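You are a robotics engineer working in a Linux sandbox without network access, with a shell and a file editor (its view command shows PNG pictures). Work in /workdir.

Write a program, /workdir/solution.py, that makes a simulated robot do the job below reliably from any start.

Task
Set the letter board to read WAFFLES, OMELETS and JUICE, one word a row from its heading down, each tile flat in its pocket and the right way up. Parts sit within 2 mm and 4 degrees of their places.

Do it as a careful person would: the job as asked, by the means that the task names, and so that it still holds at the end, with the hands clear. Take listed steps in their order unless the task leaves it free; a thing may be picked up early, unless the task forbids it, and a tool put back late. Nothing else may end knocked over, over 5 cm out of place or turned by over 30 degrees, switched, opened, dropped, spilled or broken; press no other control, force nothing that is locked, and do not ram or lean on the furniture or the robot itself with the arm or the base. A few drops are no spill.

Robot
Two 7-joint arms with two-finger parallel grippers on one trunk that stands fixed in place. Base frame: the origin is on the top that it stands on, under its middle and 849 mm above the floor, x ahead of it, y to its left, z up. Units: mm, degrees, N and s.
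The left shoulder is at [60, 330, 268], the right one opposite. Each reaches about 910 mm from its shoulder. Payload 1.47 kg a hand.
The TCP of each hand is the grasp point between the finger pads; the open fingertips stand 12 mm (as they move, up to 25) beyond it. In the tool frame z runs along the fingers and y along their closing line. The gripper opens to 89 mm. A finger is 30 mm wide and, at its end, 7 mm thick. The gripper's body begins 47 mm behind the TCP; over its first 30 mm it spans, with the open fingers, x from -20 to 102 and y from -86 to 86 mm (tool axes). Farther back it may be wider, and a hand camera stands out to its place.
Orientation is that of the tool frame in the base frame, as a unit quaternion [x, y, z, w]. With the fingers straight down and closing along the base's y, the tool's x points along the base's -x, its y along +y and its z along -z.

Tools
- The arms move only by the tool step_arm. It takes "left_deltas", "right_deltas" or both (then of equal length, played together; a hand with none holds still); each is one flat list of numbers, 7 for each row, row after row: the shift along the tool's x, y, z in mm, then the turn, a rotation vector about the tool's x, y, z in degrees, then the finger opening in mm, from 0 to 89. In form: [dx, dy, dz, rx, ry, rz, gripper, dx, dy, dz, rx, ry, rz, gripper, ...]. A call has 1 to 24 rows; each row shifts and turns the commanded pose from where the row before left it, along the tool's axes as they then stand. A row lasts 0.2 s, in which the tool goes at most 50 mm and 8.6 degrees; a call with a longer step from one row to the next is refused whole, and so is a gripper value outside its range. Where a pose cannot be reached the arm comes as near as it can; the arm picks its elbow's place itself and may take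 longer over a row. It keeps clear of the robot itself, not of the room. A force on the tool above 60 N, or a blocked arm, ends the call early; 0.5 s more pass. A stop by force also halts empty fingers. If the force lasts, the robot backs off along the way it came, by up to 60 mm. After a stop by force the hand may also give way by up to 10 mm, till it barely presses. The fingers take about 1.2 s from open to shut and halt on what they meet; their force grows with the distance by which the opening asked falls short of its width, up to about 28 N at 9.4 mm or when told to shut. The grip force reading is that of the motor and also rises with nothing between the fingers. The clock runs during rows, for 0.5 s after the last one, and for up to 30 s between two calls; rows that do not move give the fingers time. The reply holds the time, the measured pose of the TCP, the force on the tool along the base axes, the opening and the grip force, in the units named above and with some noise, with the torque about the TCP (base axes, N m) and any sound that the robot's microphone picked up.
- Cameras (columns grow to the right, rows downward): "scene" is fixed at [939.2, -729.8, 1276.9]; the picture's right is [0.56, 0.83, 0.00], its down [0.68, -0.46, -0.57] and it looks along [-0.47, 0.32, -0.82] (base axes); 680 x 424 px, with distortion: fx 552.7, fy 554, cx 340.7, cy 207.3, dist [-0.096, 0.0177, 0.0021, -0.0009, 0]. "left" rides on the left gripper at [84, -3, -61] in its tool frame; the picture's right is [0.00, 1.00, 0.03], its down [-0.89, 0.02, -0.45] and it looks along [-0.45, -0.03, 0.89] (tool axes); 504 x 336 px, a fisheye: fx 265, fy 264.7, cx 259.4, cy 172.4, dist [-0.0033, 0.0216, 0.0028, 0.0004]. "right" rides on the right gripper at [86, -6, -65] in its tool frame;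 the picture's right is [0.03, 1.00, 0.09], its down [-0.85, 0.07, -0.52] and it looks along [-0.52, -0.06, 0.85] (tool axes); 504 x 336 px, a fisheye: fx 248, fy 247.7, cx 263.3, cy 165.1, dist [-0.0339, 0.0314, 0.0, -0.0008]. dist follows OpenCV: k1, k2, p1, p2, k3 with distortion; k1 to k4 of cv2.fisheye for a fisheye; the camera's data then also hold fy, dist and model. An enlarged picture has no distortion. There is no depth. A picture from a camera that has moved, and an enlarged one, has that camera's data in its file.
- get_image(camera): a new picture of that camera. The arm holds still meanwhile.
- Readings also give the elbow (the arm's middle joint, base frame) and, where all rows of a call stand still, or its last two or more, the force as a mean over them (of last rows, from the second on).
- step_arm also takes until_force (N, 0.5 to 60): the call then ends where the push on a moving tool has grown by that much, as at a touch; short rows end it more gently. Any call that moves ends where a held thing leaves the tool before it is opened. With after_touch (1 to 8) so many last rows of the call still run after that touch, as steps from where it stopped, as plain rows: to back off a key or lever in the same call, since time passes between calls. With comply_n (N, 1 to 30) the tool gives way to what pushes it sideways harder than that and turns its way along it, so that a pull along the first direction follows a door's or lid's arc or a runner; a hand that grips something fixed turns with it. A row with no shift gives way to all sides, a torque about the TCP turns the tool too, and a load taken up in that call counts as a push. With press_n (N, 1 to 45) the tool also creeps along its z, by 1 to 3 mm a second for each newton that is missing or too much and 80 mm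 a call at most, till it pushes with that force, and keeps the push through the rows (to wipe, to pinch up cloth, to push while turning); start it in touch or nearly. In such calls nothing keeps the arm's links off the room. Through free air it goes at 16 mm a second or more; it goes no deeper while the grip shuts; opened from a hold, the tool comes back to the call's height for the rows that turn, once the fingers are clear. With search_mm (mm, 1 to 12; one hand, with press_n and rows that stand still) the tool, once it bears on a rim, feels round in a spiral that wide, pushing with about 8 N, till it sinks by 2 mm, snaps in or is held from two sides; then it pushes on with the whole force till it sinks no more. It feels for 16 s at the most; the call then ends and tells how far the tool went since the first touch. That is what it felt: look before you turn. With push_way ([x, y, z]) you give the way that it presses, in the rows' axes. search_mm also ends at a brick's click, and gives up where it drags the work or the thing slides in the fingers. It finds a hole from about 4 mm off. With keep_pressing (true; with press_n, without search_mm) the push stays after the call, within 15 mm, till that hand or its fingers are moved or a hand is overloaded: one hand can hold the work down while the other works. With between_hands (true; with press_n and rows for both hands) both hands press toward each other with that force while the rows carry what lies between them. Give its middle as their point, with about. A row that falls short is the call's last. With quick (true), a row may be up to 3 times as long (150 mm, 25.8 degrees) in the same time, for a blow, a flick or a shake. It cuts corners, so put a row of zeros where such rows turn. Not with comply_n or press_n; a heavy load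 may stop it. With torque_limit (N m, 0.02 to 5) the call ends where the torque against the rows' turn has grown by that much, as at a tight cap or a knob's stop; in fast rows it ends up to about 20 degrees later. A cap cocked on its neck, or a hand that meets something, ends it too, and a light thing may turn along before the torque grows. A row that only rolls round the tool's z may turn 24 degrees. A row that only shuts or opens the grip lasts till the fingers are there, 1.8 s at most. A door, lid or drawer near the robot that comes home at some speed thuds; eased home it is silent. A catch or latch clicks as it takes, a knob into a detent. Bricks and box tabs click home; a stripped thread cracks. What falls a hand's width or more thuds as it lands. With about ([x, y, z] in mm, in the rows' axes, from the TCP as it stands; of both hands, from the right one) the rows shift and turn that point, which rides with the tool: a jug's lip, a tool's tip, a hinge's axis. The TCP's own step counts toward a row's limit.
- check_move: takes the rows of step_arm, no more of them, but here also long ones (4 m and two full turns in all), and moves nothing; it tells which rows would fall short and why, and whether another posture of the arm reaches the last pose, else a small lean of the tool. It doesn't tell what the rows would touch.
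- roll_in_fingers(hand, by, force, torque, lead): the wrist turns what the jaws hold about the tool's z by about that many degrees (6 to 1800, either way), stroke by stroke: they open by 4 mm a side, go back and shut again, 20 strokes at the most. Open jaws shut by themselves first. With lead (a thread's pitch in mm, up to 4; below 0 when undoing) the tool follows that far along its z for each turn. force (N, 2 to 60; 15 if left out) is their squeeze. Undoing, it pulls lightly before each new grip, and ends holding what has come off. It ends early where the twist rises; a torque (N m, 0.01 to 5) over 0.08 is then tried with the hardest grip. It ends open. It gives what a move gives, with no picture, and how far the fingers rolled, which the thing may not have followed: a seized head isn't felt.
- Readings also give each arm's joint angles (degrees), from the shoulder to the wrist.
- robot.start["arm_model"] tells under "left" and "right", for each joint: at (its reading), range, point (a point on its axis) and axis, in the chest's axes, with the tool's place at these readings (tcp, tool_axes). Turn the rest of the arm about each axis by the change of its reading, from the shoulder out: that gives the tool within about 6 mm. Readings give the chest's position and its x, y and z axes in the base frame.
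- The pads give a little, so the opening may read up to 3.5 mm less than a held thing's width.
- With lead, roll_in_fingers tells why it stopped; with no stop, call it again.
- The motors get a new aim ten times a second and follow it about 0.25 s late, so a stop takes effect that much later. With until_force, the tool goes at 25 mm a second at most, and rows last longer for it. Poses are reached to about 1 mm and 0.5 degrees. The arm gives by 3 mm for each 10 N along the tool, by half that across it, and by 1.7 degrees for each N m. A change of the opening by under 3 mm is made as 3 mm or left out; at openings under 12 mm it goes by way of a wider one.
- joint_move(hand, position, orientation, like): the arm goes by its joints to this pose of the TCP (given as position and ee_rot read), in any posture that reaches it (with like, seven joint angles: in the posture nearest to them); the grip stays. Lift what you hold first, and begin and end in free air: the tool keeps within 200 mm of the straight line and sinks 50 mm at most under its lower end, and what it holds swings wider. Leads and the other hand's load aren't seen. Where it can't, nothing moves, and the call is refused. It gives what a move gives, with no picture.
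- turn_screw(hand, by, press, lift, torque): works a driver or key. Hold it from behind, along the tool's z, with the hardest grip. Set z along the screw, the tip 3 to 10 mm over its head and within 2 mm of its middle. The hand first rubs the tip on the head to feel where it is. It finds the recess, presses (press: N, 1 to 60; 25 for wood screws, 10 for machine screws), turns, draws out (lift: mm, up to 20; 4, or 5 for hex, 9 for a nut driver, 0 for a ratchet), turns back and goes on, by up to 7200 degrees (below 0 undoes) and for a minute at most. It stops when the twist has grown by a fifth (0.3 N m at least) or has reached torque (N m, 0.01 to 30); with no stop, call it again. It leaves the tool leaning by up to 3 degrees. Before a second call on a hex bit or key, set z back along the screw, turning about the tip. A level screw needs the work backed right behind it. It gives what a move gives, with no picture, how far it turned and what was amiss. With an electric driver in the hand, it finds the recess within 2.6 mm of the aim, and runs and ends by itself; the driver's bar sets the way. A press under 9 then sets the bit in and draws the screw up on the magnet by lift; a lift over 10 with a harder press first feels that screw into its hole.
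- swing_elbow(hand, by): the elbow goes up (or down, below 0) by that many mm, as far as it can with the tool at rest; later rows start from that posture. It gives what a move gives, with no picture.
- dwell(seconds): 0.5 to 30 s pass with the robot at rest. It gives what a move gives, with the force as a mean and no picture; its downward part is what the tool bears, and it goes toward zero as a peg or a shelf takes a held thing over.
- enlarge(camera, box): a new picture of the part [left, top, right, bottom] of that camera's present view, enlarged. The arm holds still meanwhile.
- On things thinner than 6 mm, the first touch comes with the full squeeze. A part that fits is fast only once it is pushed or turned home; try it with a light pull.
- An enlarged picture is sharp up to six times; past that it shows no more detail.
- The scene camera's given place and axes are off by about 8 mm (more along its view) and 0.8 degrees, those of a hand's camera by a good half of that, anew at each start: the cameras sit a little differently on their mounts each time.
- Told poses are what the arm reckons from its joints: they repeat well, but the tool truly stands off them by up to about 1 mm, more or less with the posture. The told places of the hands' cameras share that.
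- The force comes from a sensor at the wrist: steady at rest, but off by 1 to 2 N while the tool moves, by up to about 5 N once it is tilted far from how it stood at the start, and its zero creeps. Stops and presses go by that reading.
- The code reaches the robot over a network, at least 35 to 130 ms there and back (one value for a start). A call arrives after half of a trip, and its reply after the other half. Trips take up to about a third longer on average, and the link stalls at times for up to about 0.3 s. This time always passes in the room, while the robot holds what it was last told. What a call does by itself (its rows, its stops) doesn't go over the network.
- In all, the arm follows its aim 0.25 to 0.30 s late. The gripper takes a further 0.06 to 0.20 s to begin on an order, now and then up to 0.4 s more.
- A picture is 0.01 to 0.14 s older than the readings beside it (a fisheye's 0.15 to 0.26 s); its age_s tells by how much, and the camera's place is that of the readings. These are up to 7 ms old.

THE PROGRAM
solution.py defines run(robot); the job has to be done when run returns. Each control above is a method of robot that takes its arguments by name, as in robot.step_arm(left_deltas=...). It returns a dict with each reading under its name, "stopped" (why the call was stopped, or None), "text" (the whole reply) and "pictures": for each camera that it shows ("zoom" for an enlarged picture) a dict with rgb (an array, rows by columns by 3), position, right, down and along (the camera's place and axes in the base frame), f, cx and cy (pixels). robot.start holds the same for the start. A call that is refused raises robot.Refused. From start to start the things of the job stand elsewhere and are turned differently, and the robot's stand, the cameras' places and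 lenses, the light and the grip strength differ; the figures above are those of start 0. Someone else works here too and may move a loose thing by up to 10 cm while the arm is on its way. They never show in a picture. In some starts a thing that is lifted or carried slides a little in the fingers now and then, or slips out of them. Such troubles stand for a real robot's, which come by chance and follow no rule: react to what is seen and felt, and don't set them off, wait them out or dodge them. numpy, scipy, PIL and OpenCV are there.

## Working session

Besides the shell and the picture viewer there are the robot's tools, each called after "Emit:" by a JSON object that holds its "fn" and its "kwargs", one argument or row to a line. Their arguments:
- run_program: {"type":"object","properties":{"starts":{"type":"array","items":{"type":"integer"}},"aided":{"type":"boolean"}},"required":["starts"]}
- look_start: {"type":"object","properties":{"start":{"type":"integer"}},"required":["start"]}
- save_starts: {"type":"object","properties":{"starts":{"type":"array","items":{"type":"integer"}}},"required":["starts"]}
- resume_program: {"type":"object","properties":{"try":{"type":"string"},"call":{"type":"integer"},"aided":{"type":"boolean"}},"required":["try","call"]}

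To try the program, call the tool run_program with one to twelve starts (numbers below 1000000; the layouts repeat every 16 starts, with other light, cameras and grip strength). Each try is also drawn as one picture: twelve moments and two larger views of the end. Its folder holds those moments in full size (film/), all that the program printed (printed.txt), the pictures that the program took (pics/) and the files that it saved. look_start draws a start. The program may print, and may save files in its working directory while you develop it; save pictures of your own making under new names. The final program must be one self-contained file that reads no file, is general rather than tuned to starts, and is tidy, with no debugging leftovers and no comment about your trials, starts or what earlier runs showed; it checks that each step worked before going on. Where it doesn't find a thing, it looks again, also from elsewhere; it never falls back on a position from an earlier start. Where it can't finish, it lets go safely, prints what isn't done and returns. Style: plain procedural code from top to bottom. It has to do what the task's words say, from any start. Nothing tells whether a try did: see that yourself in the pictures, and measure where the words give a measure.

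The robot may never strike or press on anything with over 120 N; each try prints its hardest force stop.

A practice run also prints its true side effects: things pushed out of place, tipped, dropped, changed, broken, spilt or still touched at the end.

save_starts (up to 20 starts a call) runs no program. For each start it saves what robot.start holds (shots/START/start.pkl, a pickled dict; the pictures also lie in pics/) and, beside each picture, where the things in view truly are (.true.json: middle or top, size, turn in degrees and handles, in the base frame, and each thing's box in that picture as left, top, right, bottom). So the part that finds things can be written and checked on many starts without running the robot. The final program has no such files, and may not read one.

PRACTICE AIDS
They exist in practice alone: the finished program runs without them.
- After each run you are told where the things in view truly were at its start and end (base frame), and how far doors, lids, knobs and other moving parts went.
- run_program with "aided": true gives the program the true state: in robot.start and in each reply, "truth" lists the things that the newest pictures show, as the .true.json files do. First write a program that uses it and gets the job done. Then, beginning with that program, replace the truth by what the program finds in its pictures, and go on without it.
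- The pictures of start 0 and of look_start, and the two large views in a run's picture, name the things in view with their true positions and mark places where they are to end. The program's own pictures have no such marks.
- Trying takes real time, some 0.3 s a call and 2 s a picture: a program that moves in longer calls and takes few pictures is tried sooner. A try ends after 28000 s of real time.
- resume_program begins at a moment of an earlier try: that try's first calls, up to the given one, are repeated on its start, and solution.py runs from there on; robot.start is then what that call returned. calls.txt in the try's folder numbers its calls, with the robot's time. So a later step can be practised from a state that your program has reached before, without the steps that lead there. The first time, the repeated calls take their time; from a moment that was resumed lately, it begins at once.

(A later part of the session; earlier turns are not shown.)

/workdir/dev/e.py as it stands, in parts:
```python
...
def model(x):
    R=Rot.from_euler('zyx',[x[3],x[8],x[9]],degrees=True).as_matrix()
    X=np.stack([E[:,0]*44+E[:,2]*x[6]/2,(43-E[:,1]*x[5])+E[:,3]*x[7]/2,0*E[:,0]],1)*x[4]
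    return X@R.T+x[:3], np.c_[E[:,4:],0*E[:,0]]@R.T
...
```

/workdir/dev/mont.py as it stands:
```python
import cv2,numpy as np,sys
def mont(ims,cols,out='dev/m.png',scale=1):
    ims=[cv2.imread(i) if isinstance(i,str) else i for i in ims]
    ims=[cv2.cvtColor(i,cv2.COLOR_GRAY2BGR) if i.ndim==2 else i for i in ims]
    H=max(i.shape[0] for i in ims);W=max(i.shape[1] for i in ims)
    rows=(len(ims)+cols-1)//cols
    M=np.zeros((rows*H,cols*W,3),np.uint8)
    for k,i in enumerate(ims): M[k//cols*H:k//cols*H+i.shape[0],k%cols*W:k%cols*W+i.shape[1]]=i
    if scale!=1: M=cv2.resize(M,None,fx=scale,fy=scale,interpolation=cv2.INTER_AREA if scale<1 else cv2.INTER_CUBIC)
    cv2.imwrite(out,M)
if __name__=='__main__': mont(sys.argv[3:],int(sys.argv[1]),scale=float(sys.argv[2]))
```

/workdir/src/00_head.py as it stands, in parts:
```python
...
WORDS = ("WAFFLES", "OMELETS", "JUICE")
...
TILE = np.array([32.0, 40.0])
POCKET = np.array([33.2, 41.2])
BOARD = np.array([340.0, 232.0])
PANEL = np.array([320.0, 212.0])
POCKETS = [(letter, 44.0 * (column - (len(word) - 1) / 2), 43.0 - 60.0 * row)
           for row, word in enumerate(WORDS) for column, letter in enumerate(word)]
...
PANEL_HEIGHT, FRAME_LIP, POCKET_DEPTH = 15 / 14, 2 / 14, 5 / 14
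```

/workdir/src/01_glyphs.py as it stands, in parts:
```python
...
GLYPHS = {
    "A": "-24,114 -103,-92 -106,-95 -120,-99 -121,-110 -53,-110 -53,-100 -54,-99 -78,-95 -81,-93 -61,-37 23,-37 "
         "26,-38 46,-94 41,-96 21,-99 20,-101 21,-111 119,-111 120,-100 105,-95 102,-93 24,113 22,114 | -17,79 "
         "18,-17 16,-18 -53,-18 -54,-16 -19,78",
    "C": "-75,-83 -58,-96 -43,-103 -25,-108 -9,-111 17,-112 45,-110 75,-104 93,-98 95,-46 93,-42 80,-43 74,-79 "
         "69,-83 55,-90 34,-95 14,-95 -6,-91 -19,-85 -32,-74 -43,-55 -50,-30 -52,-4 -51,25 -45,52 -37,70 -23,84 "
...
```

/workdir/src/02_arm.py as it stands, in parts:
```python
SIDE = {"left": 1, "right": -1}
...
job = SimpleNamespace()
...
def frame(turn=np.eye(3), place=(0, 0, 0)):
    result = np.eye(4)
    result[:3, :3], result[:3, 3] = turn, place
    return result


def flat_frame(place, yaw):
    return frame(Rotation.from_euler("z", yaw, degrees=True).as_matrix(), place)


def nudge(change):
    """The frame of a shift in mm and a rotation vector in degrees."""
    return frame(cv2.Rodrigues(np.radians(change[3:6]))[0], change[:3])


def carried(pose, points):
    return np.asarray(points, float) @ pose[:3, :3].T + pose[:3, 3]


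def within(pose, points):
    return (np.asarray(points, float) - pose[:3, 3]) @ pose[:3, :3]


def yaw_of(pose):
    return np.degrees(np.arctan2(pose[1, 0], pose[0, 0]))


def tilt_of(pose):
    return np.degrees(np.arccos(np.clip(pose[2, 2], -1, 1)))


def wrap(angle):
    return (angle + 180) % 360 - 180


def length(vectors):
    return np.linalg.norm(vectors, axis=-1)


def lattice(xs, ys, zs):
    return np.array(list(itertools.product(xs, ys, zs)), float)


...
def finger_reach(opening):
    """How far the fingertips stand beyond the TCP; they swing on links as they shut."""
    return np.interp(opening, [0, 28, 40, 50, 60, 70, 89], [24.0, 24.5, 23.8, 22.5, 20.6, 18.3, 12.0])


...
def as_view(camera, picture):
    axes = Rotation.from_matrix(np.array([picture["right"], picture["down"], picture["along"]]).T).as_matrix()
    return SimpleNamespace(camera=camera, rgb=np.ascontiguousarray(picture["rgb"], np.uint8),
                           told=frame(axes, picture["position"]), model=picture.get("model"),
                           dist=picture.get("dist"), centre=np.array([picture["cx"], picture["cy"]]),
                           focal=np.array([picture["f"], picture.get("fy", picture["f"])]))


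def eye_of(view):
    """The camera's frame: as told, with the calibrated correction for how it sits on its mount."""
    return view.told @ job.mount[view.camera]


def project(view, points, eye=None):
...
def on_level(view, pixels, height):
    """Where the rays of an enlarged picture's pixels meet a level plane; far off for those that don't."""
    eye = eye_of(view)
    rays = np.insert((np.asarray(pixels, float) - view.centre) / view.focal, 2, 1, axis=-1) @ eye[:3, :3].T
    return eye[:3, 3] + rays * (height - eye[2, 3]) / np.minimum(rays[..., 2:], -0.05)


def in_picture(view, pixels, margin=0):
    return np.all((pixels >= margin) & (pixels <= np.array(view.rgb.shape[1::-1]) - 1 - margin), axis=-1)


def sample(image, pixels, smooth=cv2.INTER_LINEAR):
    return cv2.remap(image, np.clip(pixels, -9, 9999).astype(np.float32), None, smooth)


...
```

```bash
cd /workdir; cat > src/03_vision.py <<'E'


# ---------------------------------------------------------------- fitting models to edges

def brightness(view):
    return np.log(view.rgb.astype(np.float32).mean(axis=2) + 60)


def redness(view):
    shades = np.log(view.rgb.astype(np.float32) + 30)
    return 0.5 * (shades[..., 0] - shades[..., 2])


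def outline(corners, spacing, inset=0.0):
    """Points along a polygon, each with the unit normal to the right of its side."""
    edges = []
    for start, end in zip(corners, np.roll(corners, -1, axis=0)):
        size = length(end - start)
        along = (end - start) / size
        count = int(round((size - 2 * inset) / spacing))
        for step in range(count):
            point = start + along * (inset + (step + 0.5) * (size - 2 * inset) / count)
            edges.append([*point, 0, along[1], -along[0], 0])
    return np.array(edges)


def rectangle(size):
    return np.array([[-1, -1], [1, -1], [1, 1], [-1, 1]]) * np.asarray(size) / 2


def edge_pixels(view, eye, pose, scale, edges):
    """Where a model's edge points show in a picture, and their normals there."""
    points, normals = edges[:, :3] * scale, edges[:, 3:]
    probes = np.stack([points, points + 0.1 * normals, points + np.cross([0, 0, 0.1], normals)])
    pixels, outward, onward = project(view, carried(pose, probes), eye)
    across = (onward - pixels)[:, ::-1] * [1, -1]
    across *= (np.sign(np.sum(across * (outward - pixels), axis=1)) / (length(across) + 1e-12))[:, None]
    return pixels, across


def edge_offsets(view, image, pixels, across, reach):
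    """How far along each normal the image rises most steeply, and whether it clearly does."""
    steps = np.arange(-np.ceil(2 * reach) - 4, np.ceil(2 * reach) + 5) / 2
    lines = pixels[:, None] + across[:, None] * steps[:, None]
    beside = across[:, None, ::-1] * [1, -1]
    profile = np.mean([sample(image, lines + shift * beside, cv2.INTER_CUBIC) for shift in (-2, -1, 0, 1, 2)], axis=0)
    slope = 2 * ndimage.gaussian_filter1d(profile, 1.5, axis=1, order=1)
    peak = 4 + np.argmax((slope * np.exp(-0.5 * (steps / reach) ** 2))[:, 4:-4], axis=1)
    before, top, after = (slope[np.arange(len(peak)), peak + shift] for shift in (-1, 0, 1))
    clear = (top > before) & (top > after) & (top > 0.012) & in_picture(view, pixels, reach + 4)
    return steps[peak] + 0.25 * np.clip((after - before) / (2 * top - before - after + 1e-9), -1, 1), clear


def fit_edges(layers, place_edges, spread, reaches):
    """Fits the parameters of a model to edges in pictures, starting from zero, with a prior of the given spread.

    layers lists (view, image, pixels per mm); place_edges(parameters) gives (pixels, normals) for each layer.
    Returns the parameters and, for each layer, the share of its edge points that were found on the model.
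    """
    spread = np.append(spread, 0.5)     # the last parameter is the bias of blurred edges, in pixels
    values = np.zeros(len(spread))
    for reach in reaches:
        placed = place_edges(values[:-1])
        found = [edge_offsets(view, image, *edges, max(1.5, reach * zoom))
                 for (view, image, zoom), edges in zip(layers, placed)]
        offsets, clear = (np.concatenate(column) for column in zip(*found))
        pixels, across = (np.concatenate(column) for column in zip(*placed))
        zooms = np.concatenate([np.full(len(edges[0]), layer[2]) for layer, edges in zip(layers, placed)])
        slopes = np.ones((len(offsets), len(spread)))
        for index, step in enumerate(0.01 * np.eye(len(spread) - 1)):
            shifted = np.concatenate([edges[0] for edges in place_edges(values[:-1] + step)])
            slopes[:, index] = np.sum((shifted - pixels) * across, axis=1) / 0.01
        slopes[~clear] = 0
        misses = offsets
        for softness in (1.0, 0.5, 0.3, 0.2, 0.2):
            noise = softness * np.maximum(1.5, reach * zooms)
            weighted = slopes.T * clear / (noise ** 2 + misses ** 2) / 4
            change = np.linalg.solve(weighted @ slopes + np.diag(spread ** -2), weighted @ offsets - values / spread ** 2)
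            misses = offsets - slopes @ change - values[-1]
        values = values + change
    on_model = clear & (np.abs(misses) < np.maximum(0.7, 0.3 * zooms))
    ends = np.cumsum([len(edges[0]) for edges in placed])[:-1]
    return values[:-1], [part.mean() for part in np.split(on_model, ends)]


def zoom_at(view, place):
    """Pixels per mm at a place in the picture."""
    eye = eye_of(view)
    return length(project(view, place + eye[:3, 0]) - project(view, place))


def top_view(view, low, high, height, cell):
    """The picture laid flat on a level plane, indexed by x and y; black where it shows nothing."""
    xs, ys = np.meshgrid(np.arange(low[0], high[0], cell), np.arange(low[1], high[1], cell), indexing="ij")
    return sample(view.rgb, project(view, np.stack([xs, ys, np.full_like(xs, height)], axis=-1)))


# ---------------------------------------------------------------- the board
# Its frame lies in the middle of the blue panel's face, with x along the rows and y toward the heading.

WORK_LOW, WORK_HIGH = np.array([-160.0, -880.0]), np.array([920.0, 880.0])
POCKET_EDGES = np.concatenate([outline(rectangle(POCKET) + (x, y), 3.5, 2.5) for _, x, y in POCKETS])
PANEL_EDGES = outline(rectangle(PANEL), 6.0, 5.0)


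def pocket_frame(index):
    """Where the face of a tile lies when it is seated in this pocket."""
    _, x, y = POCKETS[index]
    return job.board @ frame(place=(x * job.scale, y * job.scale, (1 - POCKET_DEPTH) * job.thick))


def hidden(view, points, boxes):
    """Which points are out of the picture, or behind one of the boxes, given as (frame, low, high)."""
    covered = ~in_picture(view, project(view, points), 6)
    for pose, low, high in boxes:
        start = within(pose, points)
        toward = within(pose, eye_of(view)[:3, 3]) - start + 1e-9
        first, second = (low - start) / toward, (high - start) / toward
        enter, leave = np.minimum(first, second).max(axis=1), np.maximum(first, second).min(axis=1)
        covered |= (enter < leave) & (leave > 0) & (enter < 1)
    return covered


def tile_box(pose, margin=0.0):
    half = TILE * job.scale / 2 + margin
    return pose, np.array([*-half, -job.thick]), np.array([*half, margin])


def finger_boxes(view):
    tool, half = view.told @ np.linalg.inv(job.bracket[view.camera]), view.opening / 2
    return [(tool, np.array([-18, low, -70]), np.array([18, low + 20, finger_reach(view.opening) + 2]))
            for low in (half - 2, -half - 18)]


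def board_layers(view, board, scale, boxes):
    """The pockets' rims and the panel's border that show in a view, each as (layer, edges)."""
    border = PANEL_EDGES.copy()
    facing = np.sum((within(board, eye_of(view)[:3, 3]) - border[:, :3] * scale) * border[:, 3:], axis=1) > 0
    border[facing, 2] = FRAME_LIP * job.thick / scale
    result = []
    for edges, channel in ((POCKET_EDGES, brightness), (border, redness)):
        points = carried(board, edges[:, :3] * scale)
        shown = ~hidden(view, points, boxes + finger_boxes(view))
        if shown.sum() >= 8:
            result.append(((view, channel(view), zoom_at(view, points[shown].mean(axis=0))), edges[shown]))
    return result


def fit_board(views, board, scale, reaches, spread, boxes=()):
    """Refines the board's frame. The spread is that of x, y, z, yaw, scale (percent) and of the camera's mount.

    Returns the frame, the scale, the correction of the mount and the share of the edges that were found.
    """
    parts = [part for view in views for part in board_layers(view, board, scale, list(boxes))]
    if not parts:
        return board, scale, np.eye(4), 0.0

    def unpack(values):
        mount = nudge(values[5:]) if len(values) > 5 else np.eye(4)
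        return board @ nudge([*values[:3], 0, 0, values[3]]), scale * (1 + values[4] / 100), mount

    def place_edges(values):
        pose, size, mount = unpack(values)
        return [edge_pixels(layer[0], eye_of(layer[0]) @ mount, pose, size, edges) for layer, edges in parts]

    values, shares = fit_edges([layer for layer, _ in parts], place_edges, spread, reaches)
    return *unpack(values), np.average(shares, weights=[len(edges) for _, edges in parts])


def board_guesses(view, height):
    """Frames and scales of blue rectangles of the panel's shape, turned both ways round."""
    cell = 3.0
    flat = np.log(cv2.blur(top_view(view, WORK_LOW, WORK_HIGH, height, cell), (2, 2)).astype(np.float32) + 10)
    blueness = flat[..., 2] - (flat[..., 0] + 2 * flat[..., 1]) / 3
    found = []
    for level in (0.45, 0.35, 0.25, 0.15, 0.07):
        mask = cv2.morphologyEx((blueness > level).astype(np.uint8), cv2.MORPH_OPEN, np.ones((2, 2)))
        for contour in cv2.findContours(mask, cv2.RETR_EXTERNAL, cv2.CHAIN_APPROX_SIMPLE)[0]:
            middle, sides, angle = cv2.minAreaRect(np.ascontiguousarray(contour[..., ::-1]))
            scales = (np.sort(sides)[::-1] + 1) * cell / PANEL
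            filled = cv2.contourArea(cv2.convexHull(contour)) / max(np.prod(sides), 1)
            if 0.7 < scales.mean() < 1.4 and abs(scales[0] / scales[1] - 1) < 0.08 and filled > 0.85:
                place = (*(WORK_LOW + cell * np.array(middle)), height)
                found.append((filled, place, angle + (0 if sides[0] > sides[1] else 90), scales.mean()))
    return [(flat_frame(place, yaw + half_turn), scale)
            for _, place, yaw, scale in sorted(found)[-2:] for half_turn in (0, 180)]


def find_board(views, height, known_scale=None):
    """The best fitting frame and scale of the board in any of the hand cameras' views, or None."""
    best, least = None, 0.45
    for view in views:
        for board, scale in board_guesses(view, height):
            seated = [tile_box(board @ np.linalg.inv(job.board) @ pocket_frame(index), 2) for index in job.seated]
            board, scale, _, share = fit_board([view], board, known_scale or scale, (7, 5, 3, 2),
                                               [20, 20, 0.01, 5, 0.01 if known_scale else 5], seated)
            if share > least:
                best, least = (board, scale), share
    return best


# ---------------------------------------------------------------- the tiles
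# A tile's frame lies in the middle of its lettered face, with y toward the top of the letter.

INK = {letter: [np.array([pair.split(",") for pair in loop.split()], float) / 10 for loop in text.split("|")]
       for letter, text in GLYPHS.items()}
INK_EDGES = {letter: np.concatenate([outline(loop, 0.9, 0.15) for loop in loops]) for letter, loops in INK.items()}
FACE_EDGES = outline(rectangle(TILE)[::-1], 1.2, 1.5)
FACE_GRID = lattice(np.arange(-14.5, 14.6, 0.5), np.arange(-18.0, 18.1, 0.5), [0])
DISC = np.array([point for point in lattice(*[np.arange(-17.6, 17.7, 0.8)] * 2, [0]) if length(point) < 17.7])


def ink_at(letter, points):
    """How dark the letter's face is at these points, slightly blurred."""
    face = np.zeros((500, 500), np.float32)
    cv2.fillPoly(face, [np.round(loop * 10 + 250).astype(np.int32) for loop in INK[letter]], 1.0)
    return sample(cv2.GaussianBlur(face, (0, 0), 3.5), points[..., :2].reshape(-1, points.shape[-2], 2) * 10 + 250)


def standard(values, mask=1.0):
    """The values on a mask with zero mean and unit length, so that their dot product is a correlation."""
    mask = np.broadcast_to(mask, np.broadcast_shapes(np.shape(mask), values.shape))
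    values = (values - np.sum(values * mask, axis=-1, keepdims=True) / mask.sum(axis=-1, keepdims=True)) * mask
    return values / (length(values)[..., None] + 1e-9)


def letter_patterns():
    """For each letter: its face, its ink's centre, and its looks about that centre at every turn."""
    patterns = {}
    for letter in INK:
        face = ink_at(letter, FACE_GRID)[0]
        centre = face @ FACE_GRID / face.sum()
        yaws = np.arange(0, 360, 6)
        points = np.array([within(flat_frame((0, 0, 0), yaw), DISC) + centre for yaw in yaws])
        masks = np.all(np.abs(points[..., :2]) < TILE / 2 - 1, axis=-1).astype(np.float32)
        patterns[letter] = SimpleNamespace(face=standard(face), centre=centre, yaws=yaws, masks=masks,
                                           looks=standard(ink_at(letter, points), masks))
    return patterns


PATTERNS = letter_patterns()


def ink_blots(view, height):
    """Places on a level plane where the picture shows a letter-sized dark blot on a light ground."""
    rows, columns = view.rgb.shape[:2]
    corners = on_level(view, [[0, 0], [columns, 0], [0, rows], [columns, rows]], height)[:, :2]
    below, span = eye_of(view)[:2, 3], 1.8 * (eye_of(view)[2, 3] - height)
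    low = np.max([corners.min(axis=0), WORK_LOW, below - span], axis=0)
    high = np.min([corners.max(axis=0), WORK_HIGH, below + span], axis=0)
    if np.any(high - low < 30):
        return []
    cell = 0.6 * job.scale
    grey = cv2.GaussianBlur(top_view(view, low, high, height, cell).mean(axis=2, dtype=np.float32), (0, 0), 0.6)
    ground = cv2.morphologyEx(grey, cv2.MORPH_CLOSE, np.ones((17, 17)))
    blots = []
    for level in (0.62, 0.82):
        _, _, stats, centres = cv2.connectedComponentsWithStats(((grey < level * ground) & (ground > 60)).astype(np.uint8))
        for (_, _, width, depth, area), centre in zip(stats, centres):
            place = np.array([*(low + cell * centre[::-1]), height])
            if 200 < area < 1100 and 26 < max(width, depth) < 62 and all(length(place - other) > 1.5 for other in blots):
                blots.append(place)
    return blots


def letter_guesses(view, image, blot):
    """The likeliest letters and frames of a tile whose ink is centred on the blot."""
    patch = -sample(image, project(view, blot + DISC * job.scale)[None])[0]
    patch -= patch.mean()
    guesses = []
    for letter, pattern in PATTERNS.items():
        spread = pattern.masks @ patch ** 2 - (pattern.masks @ patch) ** 2 / pattern.masks.sum(axis=1)
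        scores = pattern.looks @ patch / np.sqrt(np.maximum(spread, 1e-6))
        peaks = np.flatnonzero(scores == ndimage.maximum_filter1d(scores, 15, mode="wrap"))
        guesses += [(scores[peak], letter, pattern.yaws[peak]) for peak in peaks]
    guesses.sort(reverse=True)
    return [(letter, flat_frame(blot, yaw) @ frame(place=-PATTERNS[letter].centre * job.scale))
            for score, letter, yaw in guesses[:4] if score > max(0.55, guesses[0][0] - 0.15)]


def fit_tile(view, image, letter, pose, spread, reaches=(2.0, 1.2, 0.6, 0.3)):
    """Refines a tile's frame on the edges of its letter and its face, and scores how well the letter matches."""
    eye, zoom = eye_of(view), zoom_at(view, pose[:3, 3])

    def place_edges(values):
        moved = pose @ nudge(values)
        return [edge_pixels(view, eye, moved, job.scale, edges) for edges in (INK_EDGES[letter], FACE_EDGES)]

    values, shares = fit_edges([(view, image, zoom)] * 2, place_edges, spread, reaches)
    pose = pose @ nudge(values)
    pixels = project(view, carried(pose, FACE_GRID * job.scale))
    match = standard(-np.exp(sample(image, pixels[None])[0])) @ PATTERNS[letter].face
    return SimpleNamespace(letter=letter, pose=pose, match=match, shares=shares, zoom=zoom,
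                           whole=in_picture(view, pixels).all())


def read_tiles(view, height):
    """The tiles that an enlarged picture shows with their faces near the given height."""
    image, tiles = brightness(view), []
    for blot in ink_blots(view, height):
        if any(length(project(view, blot) - project(view, tile.pose[:3, 3])) < 8 * tile.zoom for tile in tiles):
            continue
        spread = [5, 5, 3, 3, 3, 10] if zoom_at(view, blot) < 2.2 else [10, 10, 15, 15, 15, 10]
        fits = [fit_tile(view, image, letter, pose, spread) for letter, pose in letter_guesses(view, image, blot)]
        fits = [fit for fit in fits if fit.whole and fit.match > 0.88 and fit.shares[0] > 0.7]
        if fits:
            tiles.append(max(fits, key=lambda fit: fit.match))
    return tiles
E
python3 - <<'E'
import re
s=open('/workdir/src/03_vision.py').read()
s=s.replace("""        misses = offsets
        for softness""","""        misses = offsets = offsets - values[-1]
        for softness""").replace("misses = offsets - slopes @ change - values[-1]","misses = offsets - slopes @ change")
open('/workdir/src/03_vision.py','w').write(s)
s=open('/workdir/src/02_arm.py').read()
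s=s.replace("""model=picture.get("model"),
""","""model=picture.get("model"),
                           opening=job.reading.get(camera + "_gripper_width"),
""")
open('/workdir/src/02_arm.py','w').write(s)
E
cat > dev/lib.py <<'E'
import os
os.environ['OMP_NUM_THREADS']='1';os.environ['OPENBLAS_NUM_THREADS']='1'
import glob,pickle,sys,time
sys.path.insert(0,'/workdir/dev')
from mont import mont
for f in sorted(glob.glob('/workdir/src/*.py')): exec(compile(open(f).read(),f,'exec'))
np.set_printoptions(suppress=True,linewidth=200,precision=2)
RUNS={int(d.split('start')[1]):d for d in glob.glob('/workdir/runs/00[89]_start*')}
def load(n):
    T,wide,zooms,cal,br=pickle.load(open(RUNS[n]+'/log.pkl','rb'))
    for v in wide+zooms+cal: v.opening=16
    for v in wide[:3]: v.opening=89
    job.bracket=br; job.mount={c:np.eye(4) for c in('scene','left','right')}; job.thick=14.; job.seated={}; job.scale=1
    job.shoulder={'left':np.array([60,330,268.]),'right':np.array([60,-330,268.])}
    return T,wide,zooms,cal
E
cat > dev/t1.py <<'E'
from lib import *
for n in (sorted(RUNS) if len(sys.argv)<2 else map(int,sys.argv[1:])):
    T,wide,zooms,cal=load(n); t0=time.time()
    r=find_board([v for v in wide if v.camera!='scene'],10)
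    if r is None: print(n,'NO BOARD'); continue
    job.board,job.scale=r; b=T[0]
    msg=f"{n} coarse {job.board[:2,3]-b['centre'][:2]} {wrap(yaw_of(job.board)-b['yaw']):.1f} {job.scale*340-b['size'][0]:.1f} {time.time()-t0:.1f}s"
    for hand in SIDE:
        V=[v for v in cal if v.camera==hand]
        if not V: continue
        for k,(vs,re) in enumerate([(V[:1],(8,6,4,2)),(V,(9,9,6,4,2)),(V,(2,1,.6,.6))]):
            job.board,job.scale,m,sh=fit_board(vs,job.board,job.scale,re,[20,20,15,5,5]+([6,6,6,.7,.7,.7] if k else []))
            job.mount[hand]=job.mount[hand]@m
        msg+=f"\n   {hand} {job.board[:2,3]-b['centre'][:2]} z{job.board[2,3]-b['foot_top_z'][1]+2:.1f} {wrap(yaw_of(job.board)-b['yaw']):.1f} {job.scale*340-b['size'][0]:.1f} sh{sh:.2f} {job.mount[hand][:3,3]}"
    t0=time.time(); tiles=[]
    for v in zooms:
        for t in read_tiles(v,job.board[2,3]-1):
            o=[u for u in tiles if length(u[0].pose[:2,3]-t.pose[:2,3])<20]
            if o: o[0].append(t)
            else: tiles.append([t])
    best=[max(u,key=lambda t:t.match) for u in tiles]
    msg+=f"\n   {len(tiles)} {sorted(t.letter for t in best)==sorted(''.join(WORDS))} minviews {min(map(len,tiles))} minmatch {min(t.match for t in best):.3f} {time.time()-t0:.1f}s conflicts {[''.join(t.letter for t in u) for u in tiles if len(set(t.letter for t in u))>1]}"
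    E=[]
    for L,t in zip(''.join(WORDS),T[1:]):
        u=min(best,key=lambda u:length(u.pose[:2,3]-t['centre'][:2])); E.append((length(u.pose[:2,3]-t['centre'][:2]),abs(wrap(yaw_of(u.pose)-t['yaw'])),tilt_of(u.pose)))
        if E[-1][1]>5: msg+=f' flip {u.letter}'
    print(msg,np.max(E,0))
    pickle.dump((job.board,job.scale,job.mount,best),open(f'/workdir/dev/state{n}.pkl','wb'))
E
cd dev; (python3 t1.py 0 1 2 4 5 6 7 9 > o1.txt 2>&1 &  python3 t1.py 10 12 13 14 15 19 24 27 > o2.txt 2>&1; wait); cat o1.txt o2.txt
```

```text
0 coarse [1.84 8.33] -0.3 -8.3 1.0s
   left [-1.13  0.03] z10.2 -0.3 0.3 sh0.76 [  2.71   2.55 -17.2 ]
   right [-1.08  0.19] z4.2 -0.2 -0.2 sh0.75 [ 0.58  4.84 -2.61]
   18 False minviews 2 minmatch 0.974 21.2s conflicts ['TTTTIT'] [5.65 0.94 2.11]
1 coarse [-3.   -1.57] 0.6 -4.7 1.1s
   left [-0.75 -0.18] z-8.4 0.4 -1.1 sh0.81 [-5.84 -7.26  5.28]
   right [-1.06  0.21] z1.9 0.6 -0.4 sh0.78 [ 4.96 -3.59 -5.55]
   22 False minviews 1 minmatch 0.963 12.8s conflicts [] [8.06 0.73 1.86]
2 coarse [ 3.41 -3.92] -0.6 3.4 1.0s
   left [ 2.04 -0.65] z-9.0 -0.7 0.2 sh0.78 [-0.51 -7.98 11.14]
   right [ 1.37 -0.34] z-1.7 -0.5 -0.0 sh0.76 [ 0.98 -5.36 14.64]
   19 True minviews 4 minmatch 0.977 22.9s conflicts ['IITTTTT', 'JJJJJJJJJIJI'] flip O [  5.99 179.91   1.92]
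4 coarse [-3.73  2.55] -0.6 8.9 1.0s
   left [-1.68  0.06] z-10.5 -0.5 -0.2 sh0.78 [-1.28 -1.18 15.51]
   right [-1.8  -0.41] z28.4 -0.5 0.3 sh0.81 [  1.9   15.62 -30.29]
   36 False minviews 1 minmatch 0.881 14.6s conflicts ['ITT'] flip S [122.02  49.34  11.36]
5 coarse [-2.35 -7.69] 0.0 -0.3 0.7s
   left [-6.89 -4.15] z-4.0 4.3 -0.5 sh0.41 [-4.78 -4.94  4.77]
   right [-1.14  0.69] z9.0 -0.4 -0.2 sh0.81 [-3.7   6.39 -5.24]
   64 False minviews 1 minmatch 0.882 21.9s conflicts ['OU', 'EII', 'WWM', 'EWWWWWWWWW'] [20.04  4.62  2.56]
6 coarse [-0.04 -0.39] -0.7 0.1 1.1s
   left [-1.02  0.38] z19.8 -0.4 0.3 sh0.81 [ -2.89  10.48 -15.71]
   right [-1.11  0.49] z-16.0 -0.3 0.3 sh0.62 [ 2.37 -6.34  7.51]
   47 False minviews 1 minmatch 0.891 19.3s conflicts ['TITTITT'] flip S [31.85  5.68  9.18]
7 coarse [ 1.66 -4.05] -0.3 2.3 1.1s
   left [ 1.56 -0.67] z9.0 -0.3 0.6 sh0.83 [-4.54  4.96 -7.04]
   right [ 0.79 -0.06] z-1.5 -0.3 -0.3 sh0.68 [2.01 1.4  7.4 ]
   18 False minviews 1 minmatch 0.936 17.0s conflicts [] flip A [ 80.4  162.62   2.7 ]
9 coarse [-0.81 -2.36] -0.4 -5.1 0.8s
   left [-0.72 -0.14] z13.5 -0.4 -0.2 sh0.79 [-1.69  7.3  -2.95]
   right [-0.52 -0.45] z-8.5 -0.4 -0.5 sh0.82 [ 0.95 -4.6  -1.31]
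   40 False minviews 1 minmatch 0.901 21.2s conflicts ['IJJ', 'EEEEEEEFEE'] [24.47  2.66  6.48]
10 coarse [  1.79 -26.13] 0.6 -8.1 0.9s
   left [  7.09 -26.39] z-1.9 0.4 0.8 sh0.30 [ 0.36 -0.47  0.61]
   19 True minviews 2 minmatch 0.951 29.2s conflicts [] [7.83 0.54 1.07]
12 coarse [-6.03 -1.59] -0.4 -1.2 0.9s
   left [-0.84  0.07] z-10.2 -0.2 -0.1 sh0.80 [ 2.92 -2.1  10.24]
   right [-0.89 -0.08] z2.6 -0.2 -0.0 sh0.80 [1.08 4.5  2.4 ]
   24 False minviews 1 minmatch 0.924 21.6s conflicts ['TITTT'] [15.56  0.53  2.68]
13 coarse [-2.84 -5.6 ] -0.5 1.3 0.8s
   left [-0.14 -0.67] z1.2 0.2 -0.1 sh0.63 [-4.6   2.38  2.14]
   right [-3.49  5.42] z0.1 1.3 -0.3 sh0.32 [-5.93  3.12  4.58]
   19 False minviews 1 minmatch 0.903 22.7s conflicts ['ITTTTTT'] [9.33 1.17 2.17]
14 coarse [5.56 3.33] 0.8 -1.3 0.9s
   left [-0.41  1.29] z3.8 0.5 0.3 sh0.80 [ 6.05  3.76 -4.86]
   right [-5.95  5.29] z-13.4 6.9 2.8 sh0.40 [-12.49  -4.8    5.91]
   59 False minviews 1 minmatch 0.881 23.4s conflicts ['IJ'] flip O [ 16.42 179.37   3.58]
15 coarse [ 4.04 -0.63] -0.0 -1.5 0.9s
   left [-1.1   0.38] z17.1 0.4 0.1 sh0.76 [ -1.73   6.99 -13.42]
   right [-1.62  0.33] z-8.0 0.3 -1.5 sh0.69 [-0.11 -6.62  4.73]
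   43 False minviews 1 minmatch 0.895 16.8s conflicts ['EEEEEEFEEE'] flip O [ 24.8  179.91   7.2 ]
19 coarse [-3.72  5.6 ] -0.1 4.2 1.2s
   left [-0.57  0.01] z5.0 0.1 -0.3 sh0.77 [ 2.76 -1.17 -3.75]
   right [-1.15 -0.39] z9.4 -0.2 -0.1 sh0.77 [ 2.67  3.03 -9.58]
   19 True minviews 5 minmatch 0.986 17.2s conflicts ['TTTTTTTII'] [6.02 0.48 1.16]
24 coarse [9.8  1.46] 0.5 -2.3 0.9s
   left [12.35  5.95] z2.4 -1.1 -7.1 sh0.30 [-0.82  8.66  0.71]
   right [1.  0.1] z16.0 0.6 0.9 sh0.76 [ -3.61   7.8  -14.69]
   36 False minviews 1 minmatch 0.913 20.9s conflicts ['TTTTTTIT', 'MME'] [11.01  3.64  5.9 ]
27 coarse [2.92 1.62] 0.4 -8.3 0.9s
   left [-1.43  0.24] z-1.9 0.3 -0.8 sh0.78 [ 0.05 -3.5  -6.  ]
   right [-0.85  0.37] z13.5 0.4 -1.1 sh0.79 [  6.67   5.92 -10.86]
   33 False minviews 1 minmatch 0.909 23.2s conflicts ['TTTIT'] [11.25  0.92  2.74]
```

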